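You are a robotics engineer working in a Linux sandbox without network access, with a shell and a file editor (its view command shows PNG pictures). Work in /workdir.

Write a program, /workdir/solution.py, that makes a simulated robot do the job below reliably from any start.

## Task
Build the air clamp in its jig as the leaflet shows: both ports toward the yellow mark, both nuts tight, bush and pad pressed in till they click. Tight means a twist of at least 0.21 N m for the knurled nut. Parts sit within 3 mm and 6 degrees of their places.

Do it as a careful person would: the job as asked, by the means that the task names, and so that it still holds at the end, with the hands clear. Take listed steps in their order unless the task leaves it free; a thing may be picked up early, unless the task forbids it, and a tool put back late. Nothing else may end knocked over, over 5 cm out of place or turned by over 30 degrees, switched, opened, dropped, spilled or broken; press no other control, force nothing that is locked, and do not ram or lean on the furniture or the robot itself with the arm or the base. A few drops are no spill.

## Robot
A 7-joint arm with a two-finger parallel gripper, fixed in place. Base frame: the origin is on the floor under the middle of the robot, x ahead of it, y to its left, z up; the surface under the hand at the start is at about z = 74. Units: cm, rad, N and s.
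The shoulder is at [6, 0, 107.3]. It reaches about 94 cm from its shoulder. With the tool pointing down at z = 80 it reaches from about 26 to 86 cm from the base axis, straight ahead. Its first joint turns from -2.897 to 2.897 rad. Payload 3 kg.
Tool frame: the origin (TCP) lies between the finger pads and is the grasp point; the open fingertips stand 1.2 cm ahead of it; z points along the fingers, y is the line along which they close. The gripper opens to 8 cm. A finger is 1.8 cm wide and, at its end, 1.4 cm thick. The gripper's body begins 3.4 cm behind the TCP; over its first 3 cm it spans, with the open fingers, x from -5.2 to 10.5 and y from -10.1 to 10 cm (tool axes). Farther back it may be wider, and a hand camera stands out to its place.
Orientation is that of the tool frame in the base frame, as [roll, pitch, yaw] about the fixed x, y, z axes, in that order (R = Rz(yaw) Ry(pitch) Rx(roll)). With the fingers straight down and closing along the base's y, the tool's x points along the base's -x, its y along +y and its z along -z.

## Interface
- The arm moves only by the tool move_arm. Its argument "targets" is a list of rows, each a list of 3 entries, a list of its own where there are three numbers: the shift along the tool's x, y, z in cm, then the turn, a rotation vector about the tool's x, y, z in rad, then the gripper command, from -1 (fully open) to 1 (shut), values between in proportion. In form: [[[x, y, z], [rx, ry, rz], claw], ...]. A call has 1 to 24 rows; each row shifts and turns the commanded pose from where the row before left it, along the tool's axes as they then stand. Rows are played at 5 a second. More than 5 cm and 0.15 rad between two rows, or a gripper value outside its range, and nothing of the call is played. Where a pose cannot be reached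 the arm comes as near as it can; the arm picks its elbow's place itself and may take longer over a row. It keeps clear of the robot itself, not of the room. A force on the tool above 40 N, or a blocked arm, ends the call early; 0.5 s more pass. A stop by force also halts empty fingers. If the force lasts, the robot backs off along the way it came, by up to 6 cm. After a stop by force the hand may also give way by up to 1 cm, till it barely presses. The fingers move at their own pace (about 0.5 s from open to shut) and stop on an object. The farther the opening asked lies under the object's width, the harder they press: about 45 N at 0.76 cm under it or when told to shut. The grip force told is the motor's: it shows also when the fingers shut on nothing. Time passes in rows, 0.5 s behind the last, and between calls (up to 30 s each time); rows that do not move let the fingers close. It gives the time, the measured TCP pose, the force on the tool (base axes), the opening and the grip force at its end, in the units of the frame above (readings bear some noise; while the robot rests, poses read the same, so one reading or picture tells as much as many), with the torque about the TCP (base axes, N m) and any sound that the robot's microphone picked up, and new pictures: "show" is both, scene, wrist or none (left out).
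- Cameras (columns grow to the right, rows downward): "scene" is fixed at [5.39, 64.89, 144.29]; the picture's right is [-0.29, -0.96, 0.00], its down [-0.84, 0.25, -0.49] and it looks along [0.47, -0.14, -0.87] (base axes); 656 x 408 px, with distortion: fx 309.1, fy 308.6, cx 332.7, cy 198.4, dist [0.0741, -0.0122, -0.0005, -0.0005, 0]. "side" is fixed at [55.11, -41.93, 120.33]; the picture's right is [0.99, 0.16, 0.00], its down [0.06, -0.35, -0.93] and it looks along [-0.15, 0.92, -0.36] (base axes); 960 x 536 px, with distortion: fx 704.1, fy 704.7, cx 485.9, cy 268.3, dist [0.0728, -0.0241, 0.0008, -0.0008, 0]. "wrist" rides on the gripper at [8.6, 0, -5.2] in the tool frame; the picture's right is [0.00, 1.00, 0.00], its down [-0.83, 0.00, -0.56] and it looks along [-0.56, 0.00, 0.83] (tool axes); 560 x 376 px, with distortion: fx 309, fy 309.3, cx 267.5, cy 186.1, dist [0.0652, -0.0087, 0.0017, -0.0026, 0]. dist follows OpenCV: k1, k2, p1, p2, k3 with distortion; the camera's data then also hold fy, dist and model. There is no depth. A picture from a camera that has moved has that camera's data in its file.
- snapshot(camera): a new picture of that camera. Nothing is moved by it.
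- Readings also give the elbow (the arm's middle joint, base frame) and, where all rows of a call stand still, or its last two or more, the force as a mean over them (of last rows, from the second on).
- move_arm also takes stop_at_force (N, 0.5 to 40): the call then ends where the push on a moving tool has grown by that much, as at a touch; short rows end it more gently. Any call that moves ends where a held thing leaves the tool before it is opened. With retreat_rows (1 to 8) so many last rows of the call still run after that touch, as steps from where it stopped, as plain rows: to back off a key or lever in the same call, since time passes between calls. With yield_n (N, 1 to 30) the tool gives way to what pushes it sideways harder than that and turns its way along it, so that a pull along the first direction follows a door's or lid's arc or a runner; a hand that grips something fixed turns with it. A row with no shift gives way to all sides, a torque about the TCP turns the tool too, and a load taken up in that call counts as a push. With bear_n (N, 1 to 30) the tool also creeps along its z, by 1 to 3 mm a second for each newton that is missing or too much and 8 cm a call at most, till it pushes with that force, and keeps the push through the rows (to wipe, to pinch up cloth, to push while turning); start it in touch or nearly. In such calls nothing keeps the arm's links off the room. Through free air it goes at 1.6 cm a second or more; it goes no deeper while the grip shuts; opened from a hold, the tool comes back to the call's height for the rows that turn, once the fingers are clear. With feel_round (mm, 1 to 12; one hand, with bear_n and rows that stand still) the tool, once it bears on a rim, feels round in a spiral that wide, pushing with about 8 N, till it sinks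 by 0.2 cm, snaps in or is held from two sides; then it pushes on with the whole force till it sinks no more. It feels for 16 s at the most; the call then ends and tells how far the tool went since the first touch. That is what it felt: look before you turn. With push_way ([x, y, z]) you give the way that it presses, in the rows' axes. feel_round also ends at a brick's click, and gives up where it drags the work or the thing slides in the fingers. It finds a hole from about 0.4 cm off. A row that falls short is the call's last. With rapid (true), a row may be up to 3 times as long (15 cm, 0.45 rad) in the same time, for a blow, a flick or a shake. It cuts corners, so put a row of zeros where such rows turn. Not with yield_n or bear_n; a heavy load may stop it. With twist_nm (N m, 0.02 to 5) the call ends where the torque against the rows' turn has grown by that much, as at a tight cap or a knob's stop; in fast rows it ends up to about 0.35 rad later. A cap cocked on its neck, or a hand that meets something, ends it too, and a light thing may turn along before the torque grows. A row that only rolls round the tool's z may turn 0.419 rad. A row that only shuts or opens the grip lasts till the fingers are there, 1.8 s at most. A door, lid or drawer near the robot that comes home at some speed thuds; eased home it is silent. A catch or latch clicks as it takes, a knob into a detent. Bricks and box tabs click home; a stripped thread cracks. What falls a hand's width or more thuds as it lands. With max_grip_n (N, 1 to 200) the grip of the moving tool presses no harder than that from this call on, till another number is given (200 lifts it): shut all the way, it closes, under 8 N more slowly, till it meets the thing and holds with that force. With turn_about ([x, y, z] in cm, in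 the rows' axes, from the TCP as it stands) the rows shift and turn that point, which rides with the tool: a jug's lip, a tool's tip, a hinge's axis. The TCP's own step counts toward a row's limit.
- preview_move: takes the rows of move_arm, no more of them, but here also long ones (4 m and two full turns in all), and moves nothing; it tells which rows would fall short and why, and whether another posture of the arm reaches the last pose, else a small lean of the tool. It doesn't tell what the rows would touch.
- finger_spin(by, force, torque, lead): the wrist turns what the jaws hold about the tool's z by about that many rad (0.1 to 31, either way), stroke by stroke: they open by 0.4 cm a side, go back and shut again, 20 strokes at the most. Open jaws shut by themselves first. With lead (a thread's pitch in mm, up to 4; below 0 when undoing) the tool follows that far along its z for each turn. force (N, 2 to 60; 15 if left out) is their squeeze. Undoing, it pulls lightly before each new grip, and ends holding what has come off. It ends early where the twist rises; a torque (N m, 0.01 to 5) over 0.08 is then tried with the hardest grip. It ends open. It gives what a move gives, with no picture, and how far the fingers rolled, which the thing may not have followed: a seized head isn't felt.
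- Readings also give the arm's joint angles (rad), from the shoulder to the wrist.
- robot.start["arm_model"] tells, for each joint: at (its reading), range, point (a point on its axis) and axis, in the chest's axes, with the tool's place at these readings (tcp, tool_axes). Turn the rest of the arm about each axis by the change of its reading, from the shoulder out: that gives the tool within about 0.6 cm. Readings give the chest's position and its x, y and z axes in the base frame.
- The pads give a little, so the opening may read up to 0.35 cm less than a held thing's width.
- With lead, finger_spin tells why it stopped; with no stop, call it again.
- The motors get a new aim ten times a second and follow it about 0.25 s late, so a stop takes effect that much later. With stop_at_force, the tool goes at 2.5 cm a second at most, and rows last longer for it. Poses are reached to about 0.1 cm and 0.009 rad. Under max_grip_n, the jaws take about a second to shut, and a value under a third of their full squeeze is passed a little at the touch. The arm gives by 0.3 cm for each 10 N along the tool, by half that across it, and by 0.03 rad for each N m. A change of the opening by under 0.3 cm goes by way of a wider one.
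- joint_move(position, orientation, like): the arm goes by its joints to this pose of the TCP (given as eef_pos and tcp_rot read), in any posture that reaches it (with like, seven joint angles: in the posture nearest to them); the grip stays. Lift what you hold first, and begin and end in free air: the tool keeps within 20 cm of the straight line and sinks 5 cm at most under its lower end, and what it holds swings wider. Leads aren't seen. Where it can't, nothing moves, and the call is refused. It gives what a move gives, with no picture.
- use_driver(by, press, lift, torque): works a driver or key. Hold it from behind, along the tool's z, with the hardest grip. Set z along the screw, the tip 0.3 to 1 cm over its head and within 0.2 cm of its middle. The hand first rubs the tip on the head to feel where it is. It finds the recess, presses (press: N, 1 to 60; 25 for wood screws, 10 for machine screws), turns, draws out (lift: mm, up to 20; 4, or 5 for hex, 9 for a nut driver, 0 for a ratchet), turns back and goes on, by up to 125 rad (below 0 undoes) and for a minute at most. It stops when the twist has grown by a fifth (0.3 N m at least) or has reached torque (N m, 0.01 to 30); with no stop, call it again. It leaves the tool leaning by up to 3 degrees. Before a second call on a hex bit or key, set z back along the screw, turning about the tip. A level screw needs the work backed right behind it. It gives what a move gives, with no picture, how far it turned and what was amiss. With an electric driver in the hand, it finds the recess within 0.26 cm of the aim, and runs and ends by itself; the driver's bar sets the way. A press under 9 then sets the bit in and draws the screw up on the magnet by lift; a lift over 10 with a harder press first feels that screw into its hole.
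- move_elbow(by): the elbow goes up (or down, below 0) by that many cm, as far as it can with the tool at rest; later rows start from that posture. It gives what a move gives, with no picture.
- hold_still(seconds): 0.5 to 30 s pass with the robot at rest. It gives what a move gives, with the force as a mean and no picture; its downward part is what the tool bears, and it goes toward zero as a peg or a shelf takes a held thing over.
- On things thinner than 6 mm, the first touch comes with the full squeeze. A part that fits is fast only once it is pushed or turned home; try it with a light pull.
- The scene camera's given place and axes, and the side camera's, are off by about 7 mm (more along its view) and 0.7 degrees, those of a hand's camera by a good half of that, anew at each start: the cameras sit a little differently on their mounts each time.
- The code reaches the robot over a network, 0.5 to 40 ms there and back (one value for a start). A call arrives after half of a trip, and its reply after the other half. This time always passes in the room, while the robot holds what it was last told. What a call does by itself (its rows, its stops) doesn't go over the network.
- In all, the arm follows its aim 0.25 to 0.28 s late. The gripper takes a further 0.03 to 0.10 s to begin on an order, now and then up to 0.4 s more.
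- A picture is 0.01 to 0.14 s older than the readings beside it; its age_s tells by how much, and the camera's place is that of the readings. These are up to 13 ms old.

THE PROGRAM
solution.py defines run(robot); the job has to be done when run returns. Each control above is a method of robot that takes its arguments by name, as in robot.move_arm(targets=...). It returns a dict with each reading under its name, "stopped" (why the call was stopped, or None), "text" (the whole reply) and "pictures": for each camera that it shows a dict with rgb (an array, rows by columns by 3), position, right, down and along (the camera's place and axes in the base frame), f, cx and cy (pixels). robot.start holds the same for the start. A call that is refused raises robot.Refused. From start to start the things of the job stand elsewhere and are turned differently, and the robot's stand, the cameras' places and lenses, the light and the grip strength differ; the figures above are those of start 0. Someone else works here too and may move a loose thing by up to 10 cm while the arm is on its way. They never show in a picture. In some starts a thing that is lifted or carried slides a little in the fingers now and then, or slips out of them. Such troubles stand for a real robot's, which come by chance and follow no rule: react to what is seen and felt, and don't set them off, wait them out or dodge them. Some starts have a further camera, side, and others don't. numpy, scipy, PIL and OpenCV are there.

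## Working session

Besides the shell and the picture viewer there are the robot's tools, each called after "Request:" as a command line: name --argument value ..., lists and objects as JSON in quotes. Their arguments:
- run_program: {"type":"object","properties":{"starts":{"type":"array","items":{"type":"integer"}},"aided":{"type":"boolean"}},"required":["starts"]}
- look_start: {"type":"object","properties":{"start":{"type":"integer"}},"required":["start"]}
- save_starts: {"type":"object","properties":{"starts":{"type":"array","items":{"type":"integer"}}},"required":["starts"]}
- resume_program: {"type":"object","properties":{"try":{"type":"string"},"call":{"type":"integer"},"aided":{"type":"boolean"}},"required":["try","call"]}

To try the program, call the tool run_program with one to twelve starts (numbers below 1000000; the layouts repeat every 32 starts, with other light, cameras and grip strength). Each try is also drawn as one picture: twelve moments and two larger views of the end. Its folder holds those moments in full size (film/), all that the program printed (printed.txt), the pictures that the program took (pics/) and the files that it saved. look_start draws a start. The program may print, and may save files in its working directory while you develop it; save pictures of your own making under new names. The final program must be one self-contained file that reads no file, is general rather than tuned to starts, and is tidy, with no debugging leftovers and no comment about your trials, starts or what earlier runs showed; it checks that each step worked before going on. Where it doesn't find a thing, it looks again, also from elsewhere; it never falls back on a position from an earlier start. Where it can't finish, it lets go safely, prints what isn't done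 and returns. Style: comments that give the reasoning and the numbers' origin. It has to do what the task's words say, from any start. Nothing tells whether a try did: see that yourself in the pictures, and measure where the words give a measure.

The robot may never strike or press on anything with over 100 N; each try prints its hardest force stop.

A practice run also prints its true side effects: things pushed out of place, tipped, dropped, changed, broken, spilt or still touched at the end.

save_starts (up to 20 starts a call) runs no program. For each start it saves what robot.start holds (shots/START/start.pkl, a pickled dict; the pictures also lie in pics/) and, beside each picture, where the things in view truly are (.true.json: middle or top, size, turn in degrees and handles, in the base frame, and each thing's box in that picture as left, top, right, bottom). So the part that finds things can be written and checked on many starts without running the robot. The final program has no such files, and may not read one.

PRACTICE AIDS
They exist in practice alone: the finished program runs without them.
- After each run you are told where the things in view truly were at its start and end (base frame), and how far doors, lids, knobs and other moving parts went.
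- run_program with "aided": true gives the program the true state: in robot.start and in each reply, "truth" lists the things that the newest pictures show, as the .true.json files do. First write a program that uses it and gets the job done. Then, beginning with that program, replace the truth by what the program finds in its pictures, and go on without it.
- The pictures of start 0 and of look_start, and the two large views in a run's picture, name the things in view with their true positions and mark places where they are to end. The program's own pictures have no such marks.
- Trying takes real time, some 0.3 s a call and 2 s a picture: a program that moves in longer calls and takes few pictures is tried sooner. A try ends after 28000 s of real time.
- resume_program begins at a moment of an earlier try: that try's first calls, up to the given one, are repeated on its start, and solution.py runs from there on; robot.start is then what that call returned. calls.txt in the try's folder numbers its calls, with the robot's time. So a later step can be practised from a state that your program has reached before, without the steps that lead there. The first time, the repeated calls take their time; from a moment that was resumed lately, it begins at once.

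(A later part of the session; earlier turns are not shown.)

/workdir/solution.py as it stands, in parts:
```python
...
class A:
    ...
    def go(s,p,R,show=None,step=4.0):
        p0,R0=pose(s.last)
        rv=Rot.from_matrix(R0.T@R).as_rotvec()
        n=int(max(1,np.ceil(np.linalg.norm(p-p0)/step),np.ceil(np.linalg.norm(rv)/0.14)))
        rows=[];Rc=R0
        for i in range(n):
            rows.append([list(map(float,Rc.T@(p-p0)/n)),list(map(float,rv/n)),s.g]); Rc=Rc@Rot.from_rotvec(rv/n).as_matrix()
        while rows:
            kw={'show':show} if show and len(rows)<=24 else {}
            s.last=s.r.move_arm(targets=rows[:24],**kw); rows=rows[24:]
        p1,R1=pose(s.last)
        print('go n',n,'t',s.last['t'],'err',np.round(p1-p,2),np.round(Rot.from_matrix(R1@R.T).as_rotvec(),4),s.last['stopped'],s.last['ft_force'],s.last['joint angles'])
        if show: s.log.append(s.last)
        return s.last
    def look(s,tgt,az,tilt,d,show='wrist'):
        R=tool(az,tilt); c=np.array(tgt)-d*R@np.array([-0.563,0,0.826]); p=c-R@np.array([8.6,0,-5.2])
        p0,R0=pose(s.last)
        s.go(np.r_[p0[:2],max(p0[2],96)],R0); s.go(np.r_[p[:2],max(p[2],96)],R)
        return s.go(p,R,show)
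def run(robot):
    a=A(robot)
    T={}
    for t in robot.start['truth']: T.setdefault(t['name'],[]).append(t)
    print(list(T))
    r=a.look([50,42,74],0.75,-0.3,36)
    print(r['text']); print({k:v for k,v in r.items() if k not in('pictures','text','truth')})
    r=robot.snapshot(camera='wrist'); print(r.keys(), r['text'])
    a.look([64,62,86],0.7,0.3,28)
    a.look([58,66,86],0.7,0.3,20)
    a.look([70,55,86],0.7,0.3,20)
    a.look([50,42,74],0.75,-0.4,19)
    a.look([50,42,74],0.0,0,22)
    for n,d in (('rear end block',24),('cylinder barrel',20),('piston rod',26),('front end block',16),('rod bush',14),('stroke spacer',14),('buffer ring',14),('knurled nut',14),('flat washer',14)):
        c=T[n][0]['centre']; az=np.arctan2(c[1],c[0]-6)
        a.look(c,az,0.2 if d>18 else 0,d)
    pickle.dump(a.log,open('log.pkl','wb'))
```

```bash
cd /workdir; ls runs/003_start0 runs/003_start0/pics; head -60 runs/003_start0/printed.txt | cut -c1-600; head -12 runs/003_start0/calls.txt; python3 -c "
import pickle,cv2,numpy as np
L=pickle.load(open('runs/003_start0/log.pkl','rb'))
ims=[l['pictures']['wrist']['rgb'][...,::-1] for l in L]
print(len(ims))
cv2.imwrite('tmp/a.png',cv2.resize(np.vstack([np.hstack(ims[0:2]),np.hstack(ims[2:4])]),None,fx=1.7,fy=1.7,interpolation=cv2.INTER_CUBIC))
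cv2.imwrite('tmp/b.png',cv2.resize(np.vstack([np.hstack(ims[4:6]),np.hstack(ims[6:8])]),None,fx=1.7,fy=1.7,interpolation=cv2.INTER_CUBIC))
cv2.imwrite('tmp/c.png',np.vstack([np.hstack(ims[8:11]),np.hstack(ims[11:14]),np.hstack([ims[14]]*3)]))
"
```

```text
runs/003_start0:
calls.txt
film
film.png
log.pkl
pics
printed.txt
solution.py

runs/003_start0/pics:
000_scene.json
000_scene.png
000_side.json
000_side.png
000_wrist.json
000_wrist.png
003_wrist.json
003_wrist.png
004_wrist.json
004_wrist.png
008_wrist.json
008_wrist.png
011_wrist.json
011_wrist.png
015_wrist.json
015_wrist.png
018_wrist.json
018_wrist.png
022_wrist.json
022_wrist.png
026_wrist.json
026_wrist.png
030_wrist.json
030_wrist.png
033_wrist.json
033_wrist.png
037_wrist.json
037_wrist.png
041_wrist.json
041_wrist.png
045_wrist.json
045_wrist.png
049_wrist.json
049_wrist.png
053_wrist.json
053_wrist.png
057_wrist.json
057_wrist.png
['rear end block', 'buffer ring', 'cylinder barrel', 'piston rod', 'stroke spacer', 'front end block', 'flat washer', 'rod bush', 'pressure pad', 'knurled nut']
go n 1 t 0.8 err [ 0.    0.01 -0.01] [0. 0. 0.] None [-0.2, -0.4, 1.0] [1.025, -0.51, 0.016, 2.688, 0.009, 0.965, 1.033]
go n 6 t 2.5 err [ 0.03  0.07 -0.11] [0.0019 0.0072 0.0026] None [0.3, -0.5, 0.5] [0.916, 0.309, -0.173, 1.784, 0.058, 1.358, -0.03]
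go n 1 t 3.3 err [-0.03 -0.04  0.06] [ 0.0023 -0.0047 -0.0029] None [-0.2, -0.8, 0.4] [0.92, 0.298, -0.175, 1.794, 0.049, 1.349, -0.021]
t: 3.3
eef_pos: [47.12, 39.3, 100.95]
tcp_rot: [-3.14, -0.295, -2.395]
ft_force: [-0.2, -0.8, 0.4]
moment: [0.03, -0.01, 0.02]
opening: 8.01
grasp_force: 0.1
joint angles: [0.92, 0.298, -0.175, 1.794, 0.049, 1.349, -0.021]
elbow: [17.61, 12.57, 135.24]
joints allow a turn about the tool's z of: [2.094, -3.665]
chest position: [-0.0, -0.0, 107.3]
chest axes: [[1.0, 0.0, 0.0], [0.0, 1.0, 0.0], [0.0, 0.0, 1.0]]
{'stopped': None, 't': 3.3, 'eef_pos': [47.12, 39.3, 100.95], 'tcp_rot': [-3.14, -0.295, -2.395], 'ft_force': [-0.2, -0.8, 0.4], 'moment': [0.03, -0.01, 0.02], 'opening': 8.01, 'grasp_force': 0.1, 'joint angles': [0.92, 0.298, -0.175, 1.794, 0.049, 1.349, -0.021], 'elbow': [17.61, 12.57, 135.24], "joints allow a turn about the tool's z of": [2.094, -3.665], 'chest position': [-0.0, -0.0, 107.3], 'chest axes': [[1.0, 0.0, 0.0], [0.0, 1.0, 0.0], [0.0, 0.0, 1.0]]}
dict_keys(['stopped', 'text', 'taken', 'truth', 'pictures']) taken
go n 1 t 4.1 err [0.   0.01 0.01] [0. 0. 0.] None [-0.2, -0.6, -0.2] [0.92, 0.298, -0.175, 1.794, 0.049, 1.349, -0.021]
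go n 5 t 5.8 err [-0.04  0.12 -0.07] [-0.0067 -0.0018  0.0007] None [0.2, 1.0, 0.0] [1.005, 0.476, -0.182, 1.665, 0.051, 0.716, 0.119]
go n 1 t 6.6 err [ 0.01 -0.06 -0.01] [ 0.0014 -0.004   0.0011] None [-0.6, -0.7, 0.3] [1.0, 0.469, -0.18, 1.676, 0.054, 0.702, 0.113]
go n 1 t 7.3 err [-0.01  0.02  0.01] [0. 0. 0.] None [0.3, 0.8, 0.3] [1.002, 0.469, -0.18, 1.676, 0.054, 0.702, 0.113]
go n 3 t 8.5 err [ 0.07 -0.03  0.15] [-0.0039 -0.0007  0.0005] None [0.0, 0.5, 0.5] [1.045, 0.709, -0.155, 1.405, 0.04, 0.744, 0.216]
go n 1 t 9.2 err [-0.05 -0.05 -0.04] [0.0077 0.0065 0.0007] None [-0.3, 0.4, 0.0] [1.04, 0.705, -0.147, 1.419, 0.051, 0.728, 0.209]
go n 1 t 9.9 err [ 0.   -0.01 -0.02] [0. 0. 0.] None [-0.2, 0.3, 0.0] [1.04, 0.705, -0.147, 1.419, 0.051, 0.73, 0.209]
go n 5 t 12.2 err [-0.09 -0.09 -0.05] [-0.004  -0.0021 -0.0068] None [-0.3, 0.2, 0.4] [0.808, 0.709, -0.126, 1.41, 0.101, 0.731, -0.035]
go n 1 t 13.0 err [-0.01  0.08  0.02] [ 0.0029 -0.0041  0.0015] None [0.6, 0.0, 0.6] [0.803, 0.71, -0.119, 1.407, 0.106, 0.724, -0.045]
go n 1 t 14.5 err [ 0.05 -0.13  0.02] [0. 0. 0.] None [-0.3, 0.3, -0.3] [0.801, 0.709, -0.117, 1.408, 0.106, 0.724, -0.049]
go n 6 t 16.2 err [0.04 0.14 0.22] [0.0011 0.001  0.007 ] None [-0.2, -0.5, 0.4] [0.853, 0.618, -0.122, 1.415, 0.066, 1.511, -0.035]
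go n 3 t 17.4 err [-0.04 -0.05 -0.1 ] [ 0.0011  0.0037 -0.0048] None [0.4, 0.1, 0.2] [0.862, 0.766, -0.131, 1.485, 0.098, 1.299, -0.044]
go n 3 t 18.5 err [-0.1   0.    0.09] [ 0.0014 -0.0042  0.0008] None [0.3, -0.8, 0.2] [0.857, 0.609, -0.127, 1.435, 0.072, 1.501, -0.028]
go n 7 t 20.5 err [ 0.04 -0.05 -0.14] [-0.0016  0.007  -0.0066] None [0.0, 0.0, -0.4] [1.014, 0.239, -0.216, 2.066, 0.072, 0.846, 0.763]
go n 3 t 21.6 err [ 0.08 -0.1   0.07] [-0.0056 -0.      0.0056] None [-0.3, 0.3, 0.2] [1.023, 0.4, -0.218, 2.101, 0.131, 0.656, 0.712]
go n 3 t 22.7 err [-0.03  0.05 -0.01] [ 0.002 -0.004  0.   ] None [0.0, 0.6, -0.1] [1.033, 0.236, -0.234, 2.072, 0.065, 0.841, 0.757]
go n 9 t 25.1 err [-0.07  0.02  0.03] [-0.0045 -0.0031  0.0003] None [0.3, -0.4, -1.1] [1.133, 0.278, 0.058, 2.063, -0.037, 0.604, 0.028]
go n 1 t 25.8 err [ 0.11 -0.08  0.02] [ 0.008   0.0037 -0.0015] None [0.5, 0.5, 0.5] [1.164, 0.309, 0.021, 2.08, 0.0, 0.546, -0.002]
go n 1 t 26.6 err [-0.01  0.04 -0.11] [-0.0022 -0.0002 -0.0012] None [0.2, 0.5, 0.1] [1.161, 0.278, 0.024, 2.07, -0.002, 0.588, 0.0]
go n 9 t 29.0 err [-0.09  0.05  0.1 ] [0.0006 0.0018 0.0022] None [-0.4, -0.1, 0.0] [0.89, -0.311, -0.216, 2.784, -0.134, 0.466, 0.093]
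go n 2 t 29.9 err [-0.01 -0.09 -0.06] [-0.0021  0.0034  0.003 ] None [-0.7, 0.4, 0.0] [0.918, -0.068, -0.237, 2.813, -0.058, 0.199, 0.037]
go n 2 t 31.0 err [0.06 0.08 0.07] [ 0.0004 -0.0023 -0.0002] None [-0.2, -0.2, 0.7] [0.874, -0.305, -0.201, 2.782, -0.126, 0.464, 0.084]
go n 7 t 33.1 err [ 0.01 -0.05 -0.1 ] [-0.0045 -0.0044 -0.005 ] None [-1.0, 0.4, 0.0] [1.227, -0.19, 0.056, 2.677, 0.01, 0.457, -0.002]
go n 1 t 33.8 err [ 0.05 -0.07  0.09] [0.0006 0.0055 0.0042] None [0.3, 0.1, -0.2] [1.234, -0.171, 0.047, 2.683, 0.033, 0.431, -0.031]
go n 1 t 34.8 err [ 0.    0.06 -0.15] [ 0.0067 -0.002   0.    ] None [0.2, 0.5, -0.2] [1.232, -0.188, 0.049, 2.679, 0.033, 0.445, -0.031]
go n 12 t 37.9 err [0.08 0.04 0.16] [ 0.0014  0.0008 -0.0031] None [0.5, 0.0, 0.1] [0.791, 0.51, -0.337, 1.672, 0.195, 0.993, -0.113]
go n 4 t 39.3 err [ 0.06 -0.16 -0.09] [-0.0039 -0.0044 -0.0021] None [0.6, 1.0, -0.4] [0.768, 0.71, -0.298, 1.709, 0.274, 0.763, -0.164]
go n 4 t 40.7 err [0.   0.02 0.11] [0. 0. 0.] None [0.0, 0.7, -0.6] [0.819, 0.511, -0.37, 1.681, 0.208, 0.988, -0.124]
go n 10 t 43.2 err [-0.1   0.07  0.09] [-0.002   0.0027  0.0028] None [0.5, 0.2, 0.1] [1.176, 0.216, -0.061, 2.087, 0.021, 0.84, -0.016]
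go n 4 t 44.5 err [-0.07 -0.16 -0.02] [ 0.0029 -0.0032  0.0028] None [0.3, -0.4, 0.9] [1.203, 0.496, -0.084, 2.124, 0.075, 0.522, -0.054]
go n 4 t 45.9 err [ 0.13  0.08 -0.06] [0. 0. 0.] None [-0.1, -0.1, -1.2] [1.197, 0.215, -0.084, 2.098, 0.021, 0.827, -0.019]
go n 10 t 48.4 err [-0.03  0.   -0.13] [0.0032 0.0061 0.0001] None [0.8, -0.1, 0.5] [0.815, 0.354, -0.384, 1.923, 0.173, 0.899, -0.113]
go n 4 t 49.8 err [ 0.15 -0.04  0.04] [-0.0023 -0.0034  0.0011] None [0.7, -0.3, 0.8] [0.766, 0.618, -0.312, 1.939, 0.302, 0.628, -0.197]
go n 4 t 51.1 err [-0.2  -0.01 -0.05] [0. 0. 0.] None [-1.0, -0.2, -0.9] [0.846, 0.353, -0.417, 1.93, 0.176, 0.894, -0.117]
go n 10 t 54.4 err [ 0.19 -0.15  0.17] [-0.0003 -0.0005 -0.0004] None [0.6, 0.5, -0.6] [1.173, 0.461, -0.145, 1.721, 0.079, 0.963, -0.051]
go n 4 t 56.0 err [-0.08  0.79  2.57] [0.0577 0.06   0.0205] stopped in row 4: the force on the tool passed its limit at 45 N (the readings are from after the stop); the commanded pose is now the measured one [0.1, -0.2, 0.8] [1.101, 0.674, -0.063, 1.735, 0.183, 0.723, -0.157]
go n 4 t 58.1 err [-0.23  0.15 -0.13] [-0.0161 -0.0208 -0.0075] None [-0.5, -1.0, -0.1] [1.122, 0.475, -0.084, 1.707, 0.115, 0.948, -0.082]
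go n 7 t 60.0 err [ 0.06  0.12 -0.13] [ 0.0068  0.0053 -0.0006] None [-0.5, 0.5, -0.5] [0.859, 0.621, -0.248, 1.484, 0.175, 1.059, -0.096]
go n 4 t 61.5 err [ 0.06 -0.14  0.04] [-0.     -0.0026 -0.0006] None [-0.1, -0.4, -1.3] [0.848, 0.834, -0.227, 1.52, 0.229, 0.81, -0.127]
go n 4 t 62.9 err [-0.02 -0.04 -0.05] [-0.0064  0.0001 -0.    ] None [0.3, 1.0, -1.2] [0.862, 0.614, -0.251, 1.492, 0.155, 1.058, -0.087]
go n 3 t 64.0 err [-0.05  0.02  0.05] [-0.0024 -0.0055  0.0005] None [0.8, -0.2, 0.2] [0.969, 0.724, -0.206, 1.299, 0.145, 1.131, -0.07]
go n 4 t 65.5 err [0.12 0.03 0.01] [0.0016 0.0061 0.0005] None [0.3, -0.7, 0.1] [0.934, 0.918, -0.159, 1.319, 0.166, 0.92, -0.084]
1 0.8 s move_arm
2 2.5 s move_arm
3 3.3 s move_arm
4 3.3 s snapshot
5 4.1 s move_arm
6 5.8 s move_arm
7 6.6 s move_arm
8 7.3 s move_arm
9 8.5 s move_arm
10 9.2 s move_arm
11 9.9 s move_arm
12 12.2 s move_arm
15
```

View /workdir/tmp/a.png

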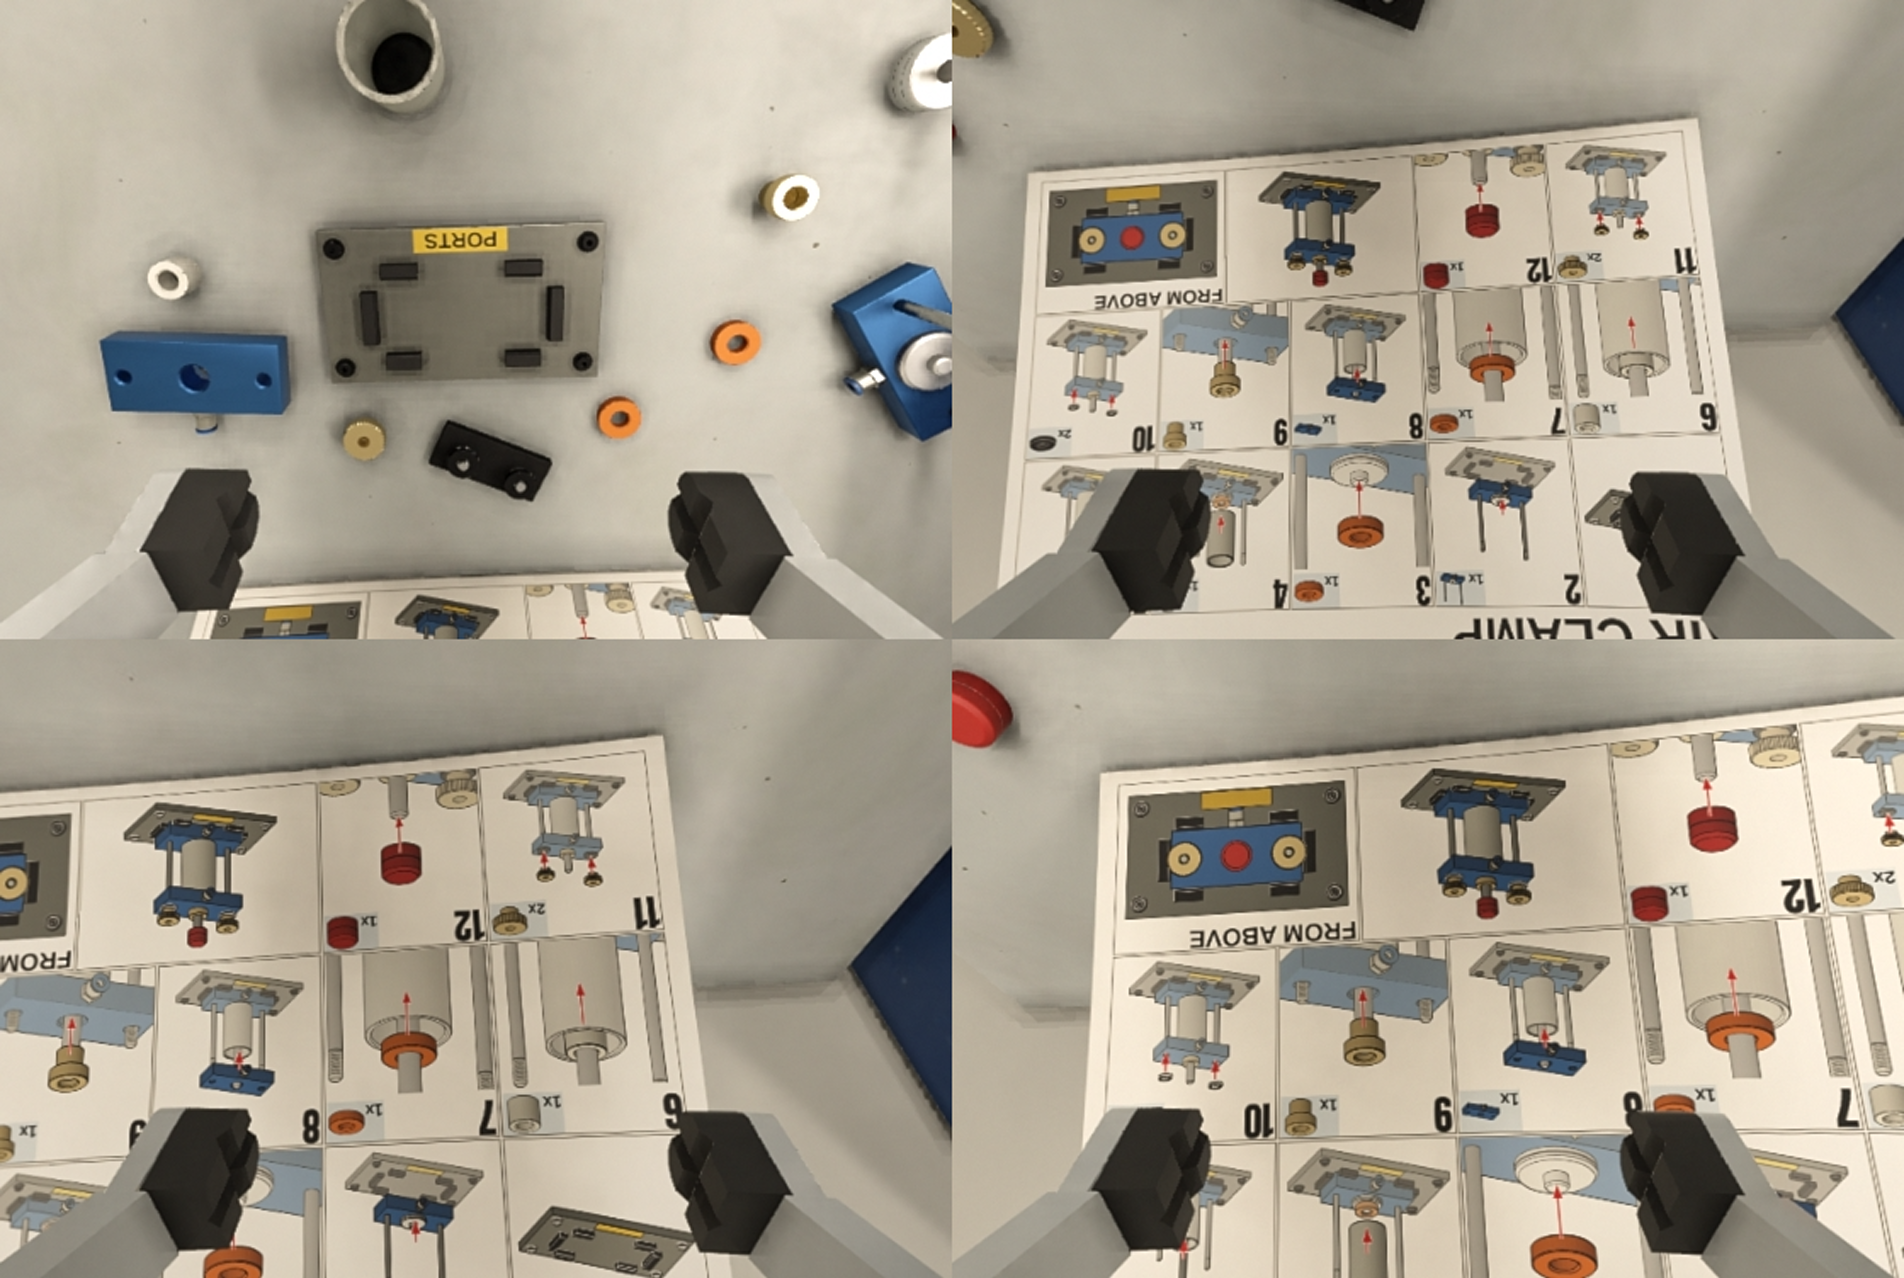

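View /workdir/tmp/b.png

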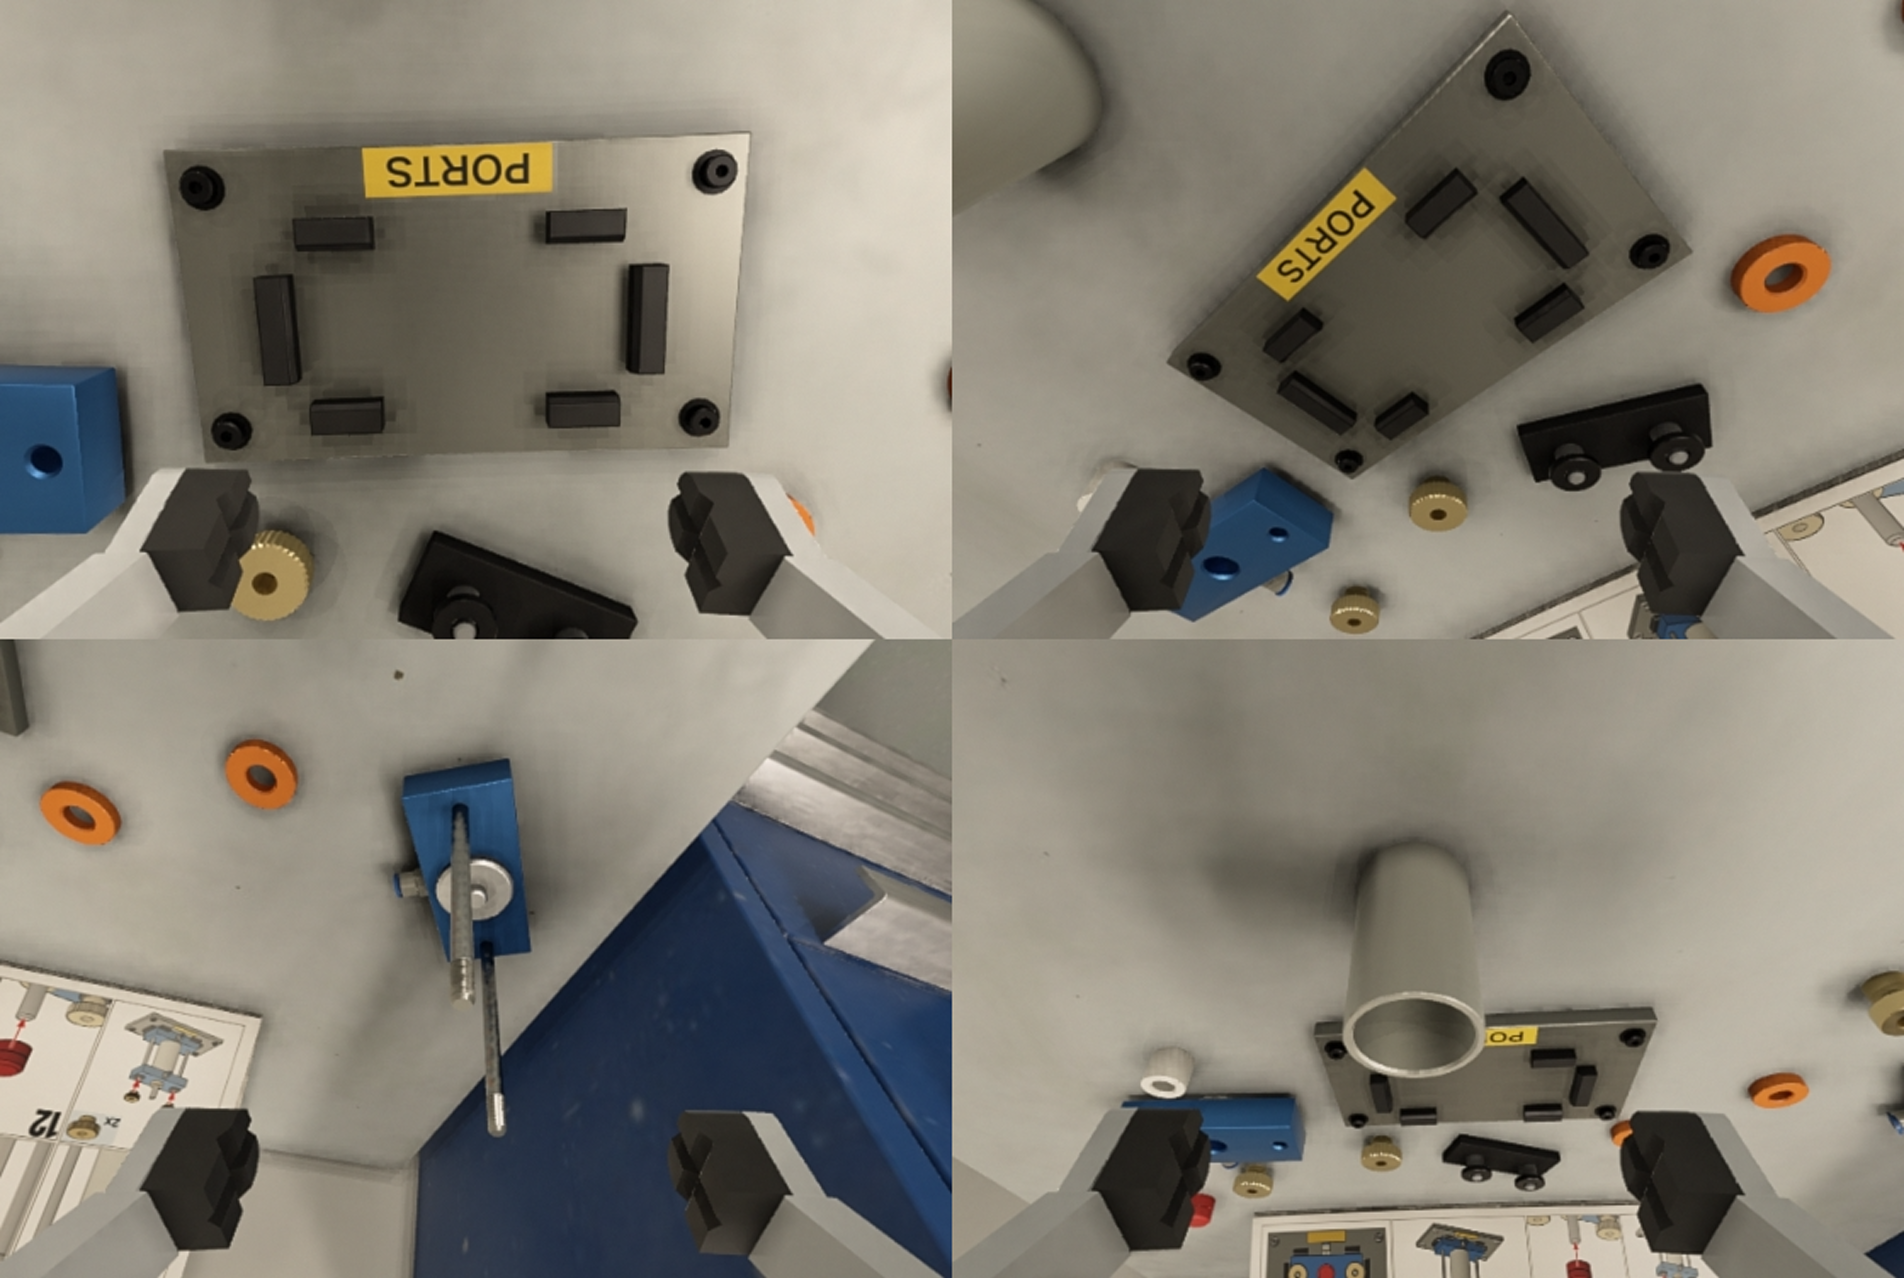

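View /workdir/tmp/c.png

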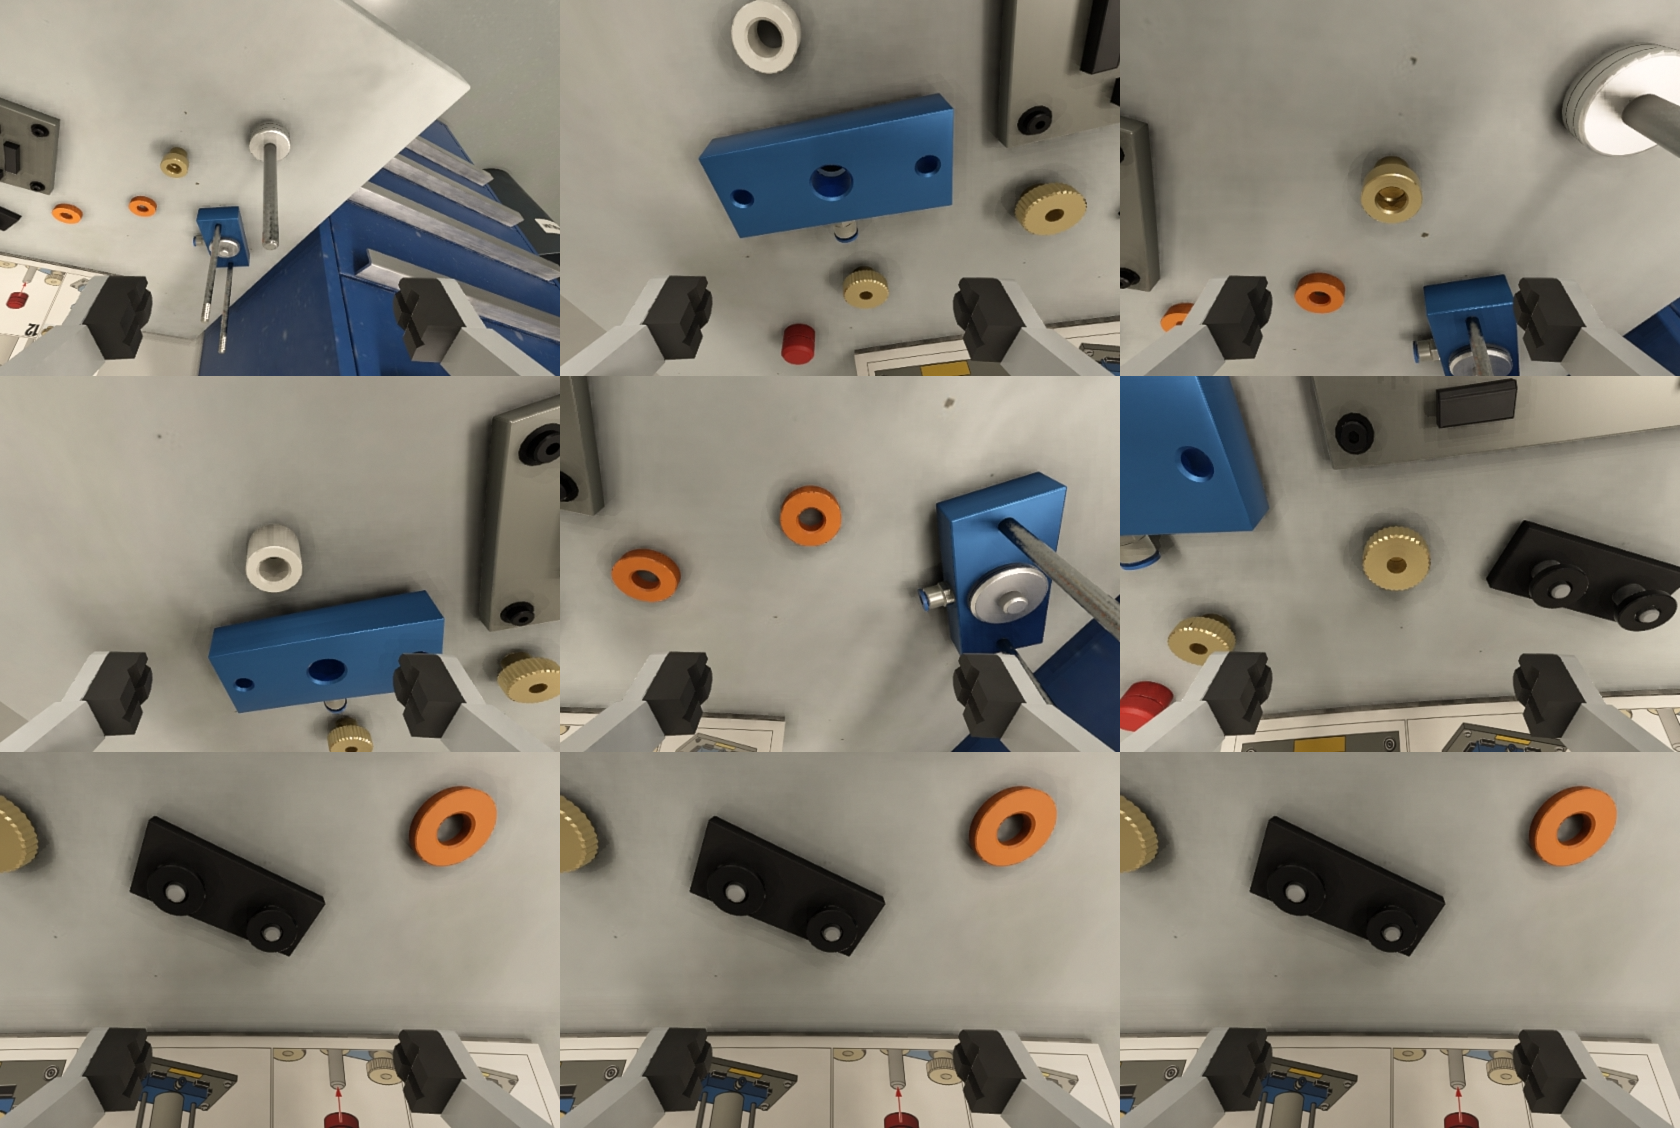

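```bash
cd /workdir; cat > tmp/vis.py <<'E'
import numpy as np, cv2, pickle
from scipy.spatial.transform import Rotation as Rot
from scipy.optimize import least_squares
class V:
    def __init__(s,p):
        s.rgb=p['rgb']; s.im=p['rgb'].astype(np.float32); s.p=p
        R=np.c_[p['right'],p['down'],p['along']]; u,_,vt=np.linalg.svd(R); s.R0=u@vt; s.c0=np.array(p['position'])
        s.K=np.array([[p['f'],0,p['cx']],[0,p['fy'],p['cy']],[0,0,1]]); s.d=np.array(p['dist'],float)
    def cam(s,he): return s.R0@Rot.from_rotvec(he[3:]).as_matrix(), s.c0+s.R0@he[:3]
    def proj(s,P,he):
        R,c=s.cam(he); q=(P-c)@R; x=q[...,0]/q[...,2]; y=q[...,1]/q[...,2]; r2=x*x+y*y; k1,k2,p1,p2,_=s.d
        f=1+k1*r2+k2*r2*r2
        return np.stack([s.K[0,0]*(x*f+2*p1*x*y+p2*(r2+2*x*x))+s.K[0,2], s.K[1,1]*(y*f+p1*(r2+2*y*y)+2*p2*x*y)+s.K[1,2]],-1)
    def ray(s,uv,he):
        R,c=s.cam(he); q=cv2.undistortPoints(np.array(uv,float).reshape(-1,1,2),s.K,s.d).reshape(-1,2)
        return c,np.c_[q,np.ones(len(q))]@R.T
    def onz(s,uv,z,he):
        c,d=s.ray(uv,he); return c+d*((z-c[2])/d[:,2])[:,None]
def circle(x,y,z,r,n=48,a0=0,a1=2*np.pi):
    a=np.linspace(a0,a1,n,endpoint=False); return np.c_[x+r*np.cos(a),y+r*np.sin(a),np.full(n,z)], np.c_[-np.sin(a),np.cos(a),0*a]
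def line(p,q,n=16):
    p=np.array(p,float);q=np.array(q,float);t=np.linspace(0.08,0.92,n)[:,None]; return p+t*(q-p), np.tile((q-p)/np.linalg.norm(q-p),(n,1))
def rect(x0,x1,y0,y1,z,n=16):
    c=[(x0,y0,z),(x1,y0,z),(x1,y1,z),(x0,y1,z)]; return [line(c[i],c[(i+1)%4],n) for i in range(4)]
def arc(x,y,z,r,cam,near=True,n=24,span=1.2):
    a=np.arctan2(cam[1]-y,cam[0]-x)+(0 if near else np.pi); return circle(x,y,z,r,n,a-span,a+span)
def sil(x,y,r,z0,z1,cam,n=16):
    a=np.arctan2(cam[1]-y,cam[0]-x); b=np.arccos(min(1,r/np.hypot(cam[1]-y,cam[0]-x)))
    return [line((x+r*np.cos(a+s*b),y+r*np.sin(a+s*b),z0),(x+r*np.cos(a+s*b),y+r*np.sin(a+s*b),z1),n) for s in(1,-1)]
def world(fn,P,v,he):
    Rz=Rot.from_euler('z',P.get('yaw',0)).as_matrix(); o=np.array([P['x'],P['y'],P.get('z',74.)])
    cs=fn(P,(v.cam(he)[1]-o)@Rz)
    return np.vstack([c[0] for c in cs])@Rz.T+o, np.vstack([c[1] for c in cs])@Rz.T
def fingers(uv): return (uv[:,1]>272)&((uv[:,0]<157)|(uv[:,0]>388))
def find(v,uv,n,R):
    t=np.arange(-R-1,R+1.01,0.25); q=(uv[:,None]+t[None,:,None]*n[:,None]).astype(np.float32)
    pr=cv2.remap(cv2.GaussianBlur(v.im,(0,0),0.6),q[...,0],q[...,1],cv2.INTER_CUBIC)
    g=np.linalg.norm(pr[:,4:]-pr[:,:-4],axis=2); t=t[2:-2]
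    pk=(g[:,1:-1]>=g[:,:-2])&(g[:,1:-1]>g[:,2:]); k=(g[:,1:-1]*pk*np.exp(-0.5*(t[1:-1]/R*1.3)**2)).argmax(1)+1; i=np.arange(len(k))
    a,b,c=g[i,k-1],g[i,k],g[i,k+1]; off=t[k]+0.25*np.clip(0.5*(a-c)/(a-2*b+c-1e-6),-1,1)
    return off,b*pk[i,k-1]
def fit(items,he,freehe=False,radii=(6,4,2.5,1.5,1.5),ming=6):
    # items: (fn,P,free,views)
    he=np.array(he,float)
    for R in radii:
        obs=[]
        for fn,P,free,views in items:
            for v in views:
                X,T=world(fn,P,v,he); uv=v.proj(X,he); t=v.proj(X+0.01*T,he)-uv; n=np.c_[-t[:,1],t[:,0]]; n/=np.linalg.norm(n,axis=1)[:,None]+1e-9
                ok=(uv[:,0]>5)&(uv[:,0]<v.im.shape[1]-5)&(uv[:,1]>5)&(uv[:,1]<v.im.shape[0]-5)&~fingers(uv)
                off,g=find(v,uv,n,R); ok&=g>ming
                obs.append((fn,P,v,ok,(uv+off[:,None]*n)[ok],n[ok],np.minimum(1,g[ok]/25)))
        def setx(x):
            k=0
            for fn,P,free,views in items:
                for f in free: P[f]=x[k]; k+=1
            if freehe: he[:]=x[k:]
        def res(x):
            setx(x); return np.concatenate([((v.proj(world(fn,P,v,he)[0][ok],he)-m)*n).sum(1)*w for fn,P,v,ok,m,n,w in obs]+[(x-x0)*0.5])
        x0=np.array([P[f] for fn,P,free,views in items for f in free]+(list(he) if freehe else []),float)
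        r=least_squares(res,x0,loss='cauchy',f_scale=R/4,x_scale='jac',max_nfev=15); setx(r.x)
    print('mad',np.median(abs(r.fun)),'n',len(r.fun),'he',he.round(4))
    for fn,P,free,views in items: print(fn.__name__,{k:round(float(x),3) for k,x in P.items()})
    return he
def draw(items,he,name,size=330,cols=5):
    ims=[]
    for fn,P,free,views in items:
        for v in views:
            uv=v.proj(world(fn,P,v,he)[0],he); c=(uv.max(0)+uv.min(0))/2; s=size/((uv.max(0)-uv.min(0)).max()*1.15+10)
            M=np.array([[s,0,size/2-s*c[0]],[0,s,size/2-s*c[1]]]); im=cv2.warpAffine(v.rgb[...,::-1].copy(),M,(size,size),flags=cv2.INTER_CUBIC)
            for q in uv@M[:,:2].T+M[:,2]: cv2.circle(im,tuple(int(x*16) for x in q),12,(0,255,0),-1,cv2.LINE_AA,4)
            ims.append(im)
    while len(ims)%cols: ims.append(ims[0]*0)
    cv2.imwrite(name,np.vstack([np.hstack(ims[i:i+cols]) for i in range(0,len(ims),cols)]))
E
cd tmp; cat > m1.py <<'E'
from vis import *
L=pickle.load(open('../runs/003_start0/log.pkl','rb')); W=[V(l['pictures']['wrist']) for l in L]; he=np.zeros(6)
v=W[4]; s=1/1.7
for n,pts,z in (('plate',[(165,151),(750,132),(728,446),(206,461)],74.8),('label',[(362,149),(552,142),(552,191),(365,198)],74.8),('screws',[(199,187),(717,171),(701,418),(228,432)],75.3),('fence',[(294,219),(372,217),(294,250),(546,212),(626,209),(254,276),(292,275),(263,385),(629,265),(668,263),(664,374),(310,403),(382,402),(311,435),(546,396),(620,395)],75.6)):
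    print(n,v.onz(np.array(pts)*s,z,he).round(2).tolist())
E
python3 m1.py
```

```text
plate [[52.08, 31.39, 74.8], [39.14, 44.52, 74.8], [46.66, 52.01, 74.8], [59.63, 38.76, 74.8]]
label [[47.8, 35.81, 74.8], [43.51, 40.13, 74.8], [44.59, 41.21, 74.8], [48.9, 36.87, 74.8]]
screws [[52.11, 32.98, 75.3], [40.79, 44.51, 75.3], [46.61, 50.24, 75.3], [57.96, 38.66, 75.3]]
fence [[50.82, 35.78, 75.6], [49.11, 37.52, 75.6], [51.57, 36.39, 75.6], [45.28, 41.43, 75.6], [43.53, 43.21, 75.6], [53.07, 35.99, 75.6], [52.23, 36.85, 75.6], [55.72, 38.48, 75.6], [44.67, 44.55, 75.6], [43.8, 45.41, 75.6], [46.4, 48.03, 75.6], [55.16, 40.03, 75.6], [53.52, 41.78, 75.6], [56.01, 40.79, 75.6], [49.61, 45.71, 75.6], [47.9, 47.5, 75.6]]
```

```bash
cd /workdir; python3 - <<'E'
s=open('solution.py').read()
s=s[:s.index('def run')].replace("print('go n'","0 and print('go n'")+'''
def run(robot):
    a=A(robot)
    J=[49.4,41.7,74.8]
    for az,t,d in ((0.75,-0.3,24),(2.3,-0.2,25),(-0.8,-0.2,25),(-2.3,-0.1,27),(-0.8,0.15,30),(0.75,0.15,30),(2.3,0.15,30)):
        if az==0.75 and t>0: a.look(J,0,0,30,None)
        a.look(J,az,t,d)
    B=[32.3,65.2,80]
    for az,t,d in ((2.4,0.1,23),(1.7,0.0,22),(1.0,-0.5,19),(0.3,0.0,23)): a.look(B,az,t,d)
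    B=[21.5,51.7,80]
    for az,t,d in ((0.4,0.0,22),(1.3,0.2,25),(2.2,0.0,22)): a.look(B,az,t,d)
    B=[41.4,29.5,80]
    for az,t,d in ((2.0,0.1,17),(0.7,-0.6,16),(-0.6,0.1,17)): a.look(B,az,t,d)
    B=[65.3,32.6,76]
    for az,t,d in ((0.7,-0.5,16),(-0.5,0.2,17),(-2.4,0.2,17)): a.look(B,az,t,d)
    a.look(B,-0.9,0,25,None)
    B=[60.7,27,75.5]
    for az,t,d in ((-0.4,0.15,13.5),(0.6,-0.6,13)): a.look(B,az,t,d)
    B=[71.7,38.6,75.5]
    for az,t,d in ((0.5,0.45,14),(0.5,-0.2,13.5)): a.look(B,az,t,d)
    a.look([80.5,37.9,75],0.4,0.4,14)
    a.look([56.8,51.5,76],0.9,0.4,14)
    a.look([56.8,51.5,76],0.5,-0.3,14)
    a.look([31,51.1,75.5],1.3,-0.6,17)
    a.look([31,51.1,75.5],1.6,0.1,20)
    a.look([50,20,75.5],0.5,0,25)
    for g in (-0.5,0,0.5,0.9):
        r=robot.move_arm(targets=[[[0,0,0],[0,0,0],g]]*3,show='wrist'); a.log.append(r); print(g,r['opening'],r['t'])
    pickle.dump(a.log,open('log.pkl','wb'))
'''
open('solution.py','w').write(s)
E
```

```text
(no output)
```

Request:
run_program --starts '[0]'

```text
start 0: the program ran to its end; ended at 149 s after 100 calls; force stops 0; side effects: none; picture: runs/004_start0/film.png
truly, at the start (base frame, cm): rear end block middle [32.3, 65.2, 80.6], turned 78.0 degrees; buffer ring middle [38.7, 57.0, 74.4], turned 3.0 degrees; cylinder barrel middle [41.4, 29.5, 78.0], turned -158.0 degrees; piston rod middle [21.5, 51.7, 80.3], turned 136.0 degrees; stroke spacer middle [60.7, 27.0, 75.0], turned -82.0 degrees; buffer ring middle [47.9, 55.6, 74.4], turned 137.0 degrees; front end block middle [65.3, 32.6, 75.3], turned 131.0 degrees; flat washer middle [56.0, 53.6, 76.0], turned -69.0 degrees; flat washer middle [57.6, 49.5, 76.0], turned -69.0 degrees; rod bush middle [31.0, 51.1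, 75.1], turned 93.0 degrees; pressure pad middle [80.5, 37.9, 75.0], turned 173.0 degrees; knurled nut middle [61.2, 43.3, 74.9], turned 20.0 degrees; knurled nut middle [71.7, 38.6, 74.9], turned 58.0 degrees
truly, at the end (base frame, cm): rear end block middle [32.3, 65.2, 80.6], turned 78.0 degrees; buffer ring middle [38.7, 57.0, 74.4], turned 3.0 degrees; cylinder barrel middle [41.4, 29.5, 78.0], turned -158.0 degrees; piston rod middle [21.5, 51.7, 80.3], turned 136.0 degrees; stroke spacer middle [60.7, 27.0, 75.0], turned -82.0 degrees; buffer ring middle [47.9, 55.6, 74.4], turned 137.0 degrees; front end block middle [65.3, 32.6, 75.3], turned 131.0 degrees; flat washer middle [56.0, 53.6, 76.0], turned -69.0 degrees; flat washer middle [57.6, 49.5, 76.0], turned -69.0 degrees; rod bush middle [31.0, 51.1, 75.1], turned 93.0 degrees; pressure pad middle [80.5, 37.9, 75.0], turned 173.0 degrees; knurled nut middle [61.2, 43.3, 74.9], turned 20.0 degrees; knurled nut middle [71.7, 38.6, 74.9], turned 58.0 degrees; washer holder middle [56.8, 51.5, 75.2], turned -69.0 degrees
-0.5 5.98 144.9
0 4.02 146.2
0.5 2.01 147.6
0.9 0.36 148.9
```

```bash
cd /workdir/tmp; cat > m2.py <<'E'
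from vis import *
L=pickle.load(open('../runs/004_start0/log.pkl','rb')); W=[V(l['pictures']['wrist']) for l in L]; he=np.zeros(6)
def jig(P,cam):
    c=rect(-P['a'],P['a'],-P['b'],P['b'],P['h'],30)+rect(-P['la'],P['la'],P['l0'],P['l1'],P['h'],16)
    return c
P=dict(x=49.38,y=41.67,z=74.,yaw=np.radians(-45.5),a=9.25,b=5.3,h=0.8,la=3.05,l0=-5.2,l1=-3.65)
it=[(jig,P,['x','y','yaw'],W[:7])]
he=fit(it,he,True,(12,8,5))
it=[(jig,P,['x','y','yaw','a','b','h','la','l0','l1'],W[:7])]
he=fit(it,he,True,(4,2.5,1.5,1.5,1.5))
draw(it,he,'o.png',480,4)
np.save('he.npy',he)
E
python3 m2.py
```

```text
mad 0.458482190553674 n 1288 he [-0.2463 -0.04   -0.0773 -0.0093  0.0015 -0.0121]
jig {'x': 49.587, 'y': 41.655, 'z': 74.0, 'yaw': -0.78, 'a': 9.25, 'b': 5.3, 'h': 0.8, 'la': 3.05, 'l0': -5.2, 'l1': -3.65}
mad 0.2716478347606942 n 1286 he [-1.906e-01  1.950e-02  9.773e-01 -3.100e-03 -3.000e-04 -1.270e-02]
jig {'x': 49.607, 'y': 41.676, 'z': 74.0, 'yaw': -0.781, 'a': 8.941, 'b': 5.117, 'h': 0.575, 'la': 2.941, 'l0': -5.11, 'l1': -3.612}
```

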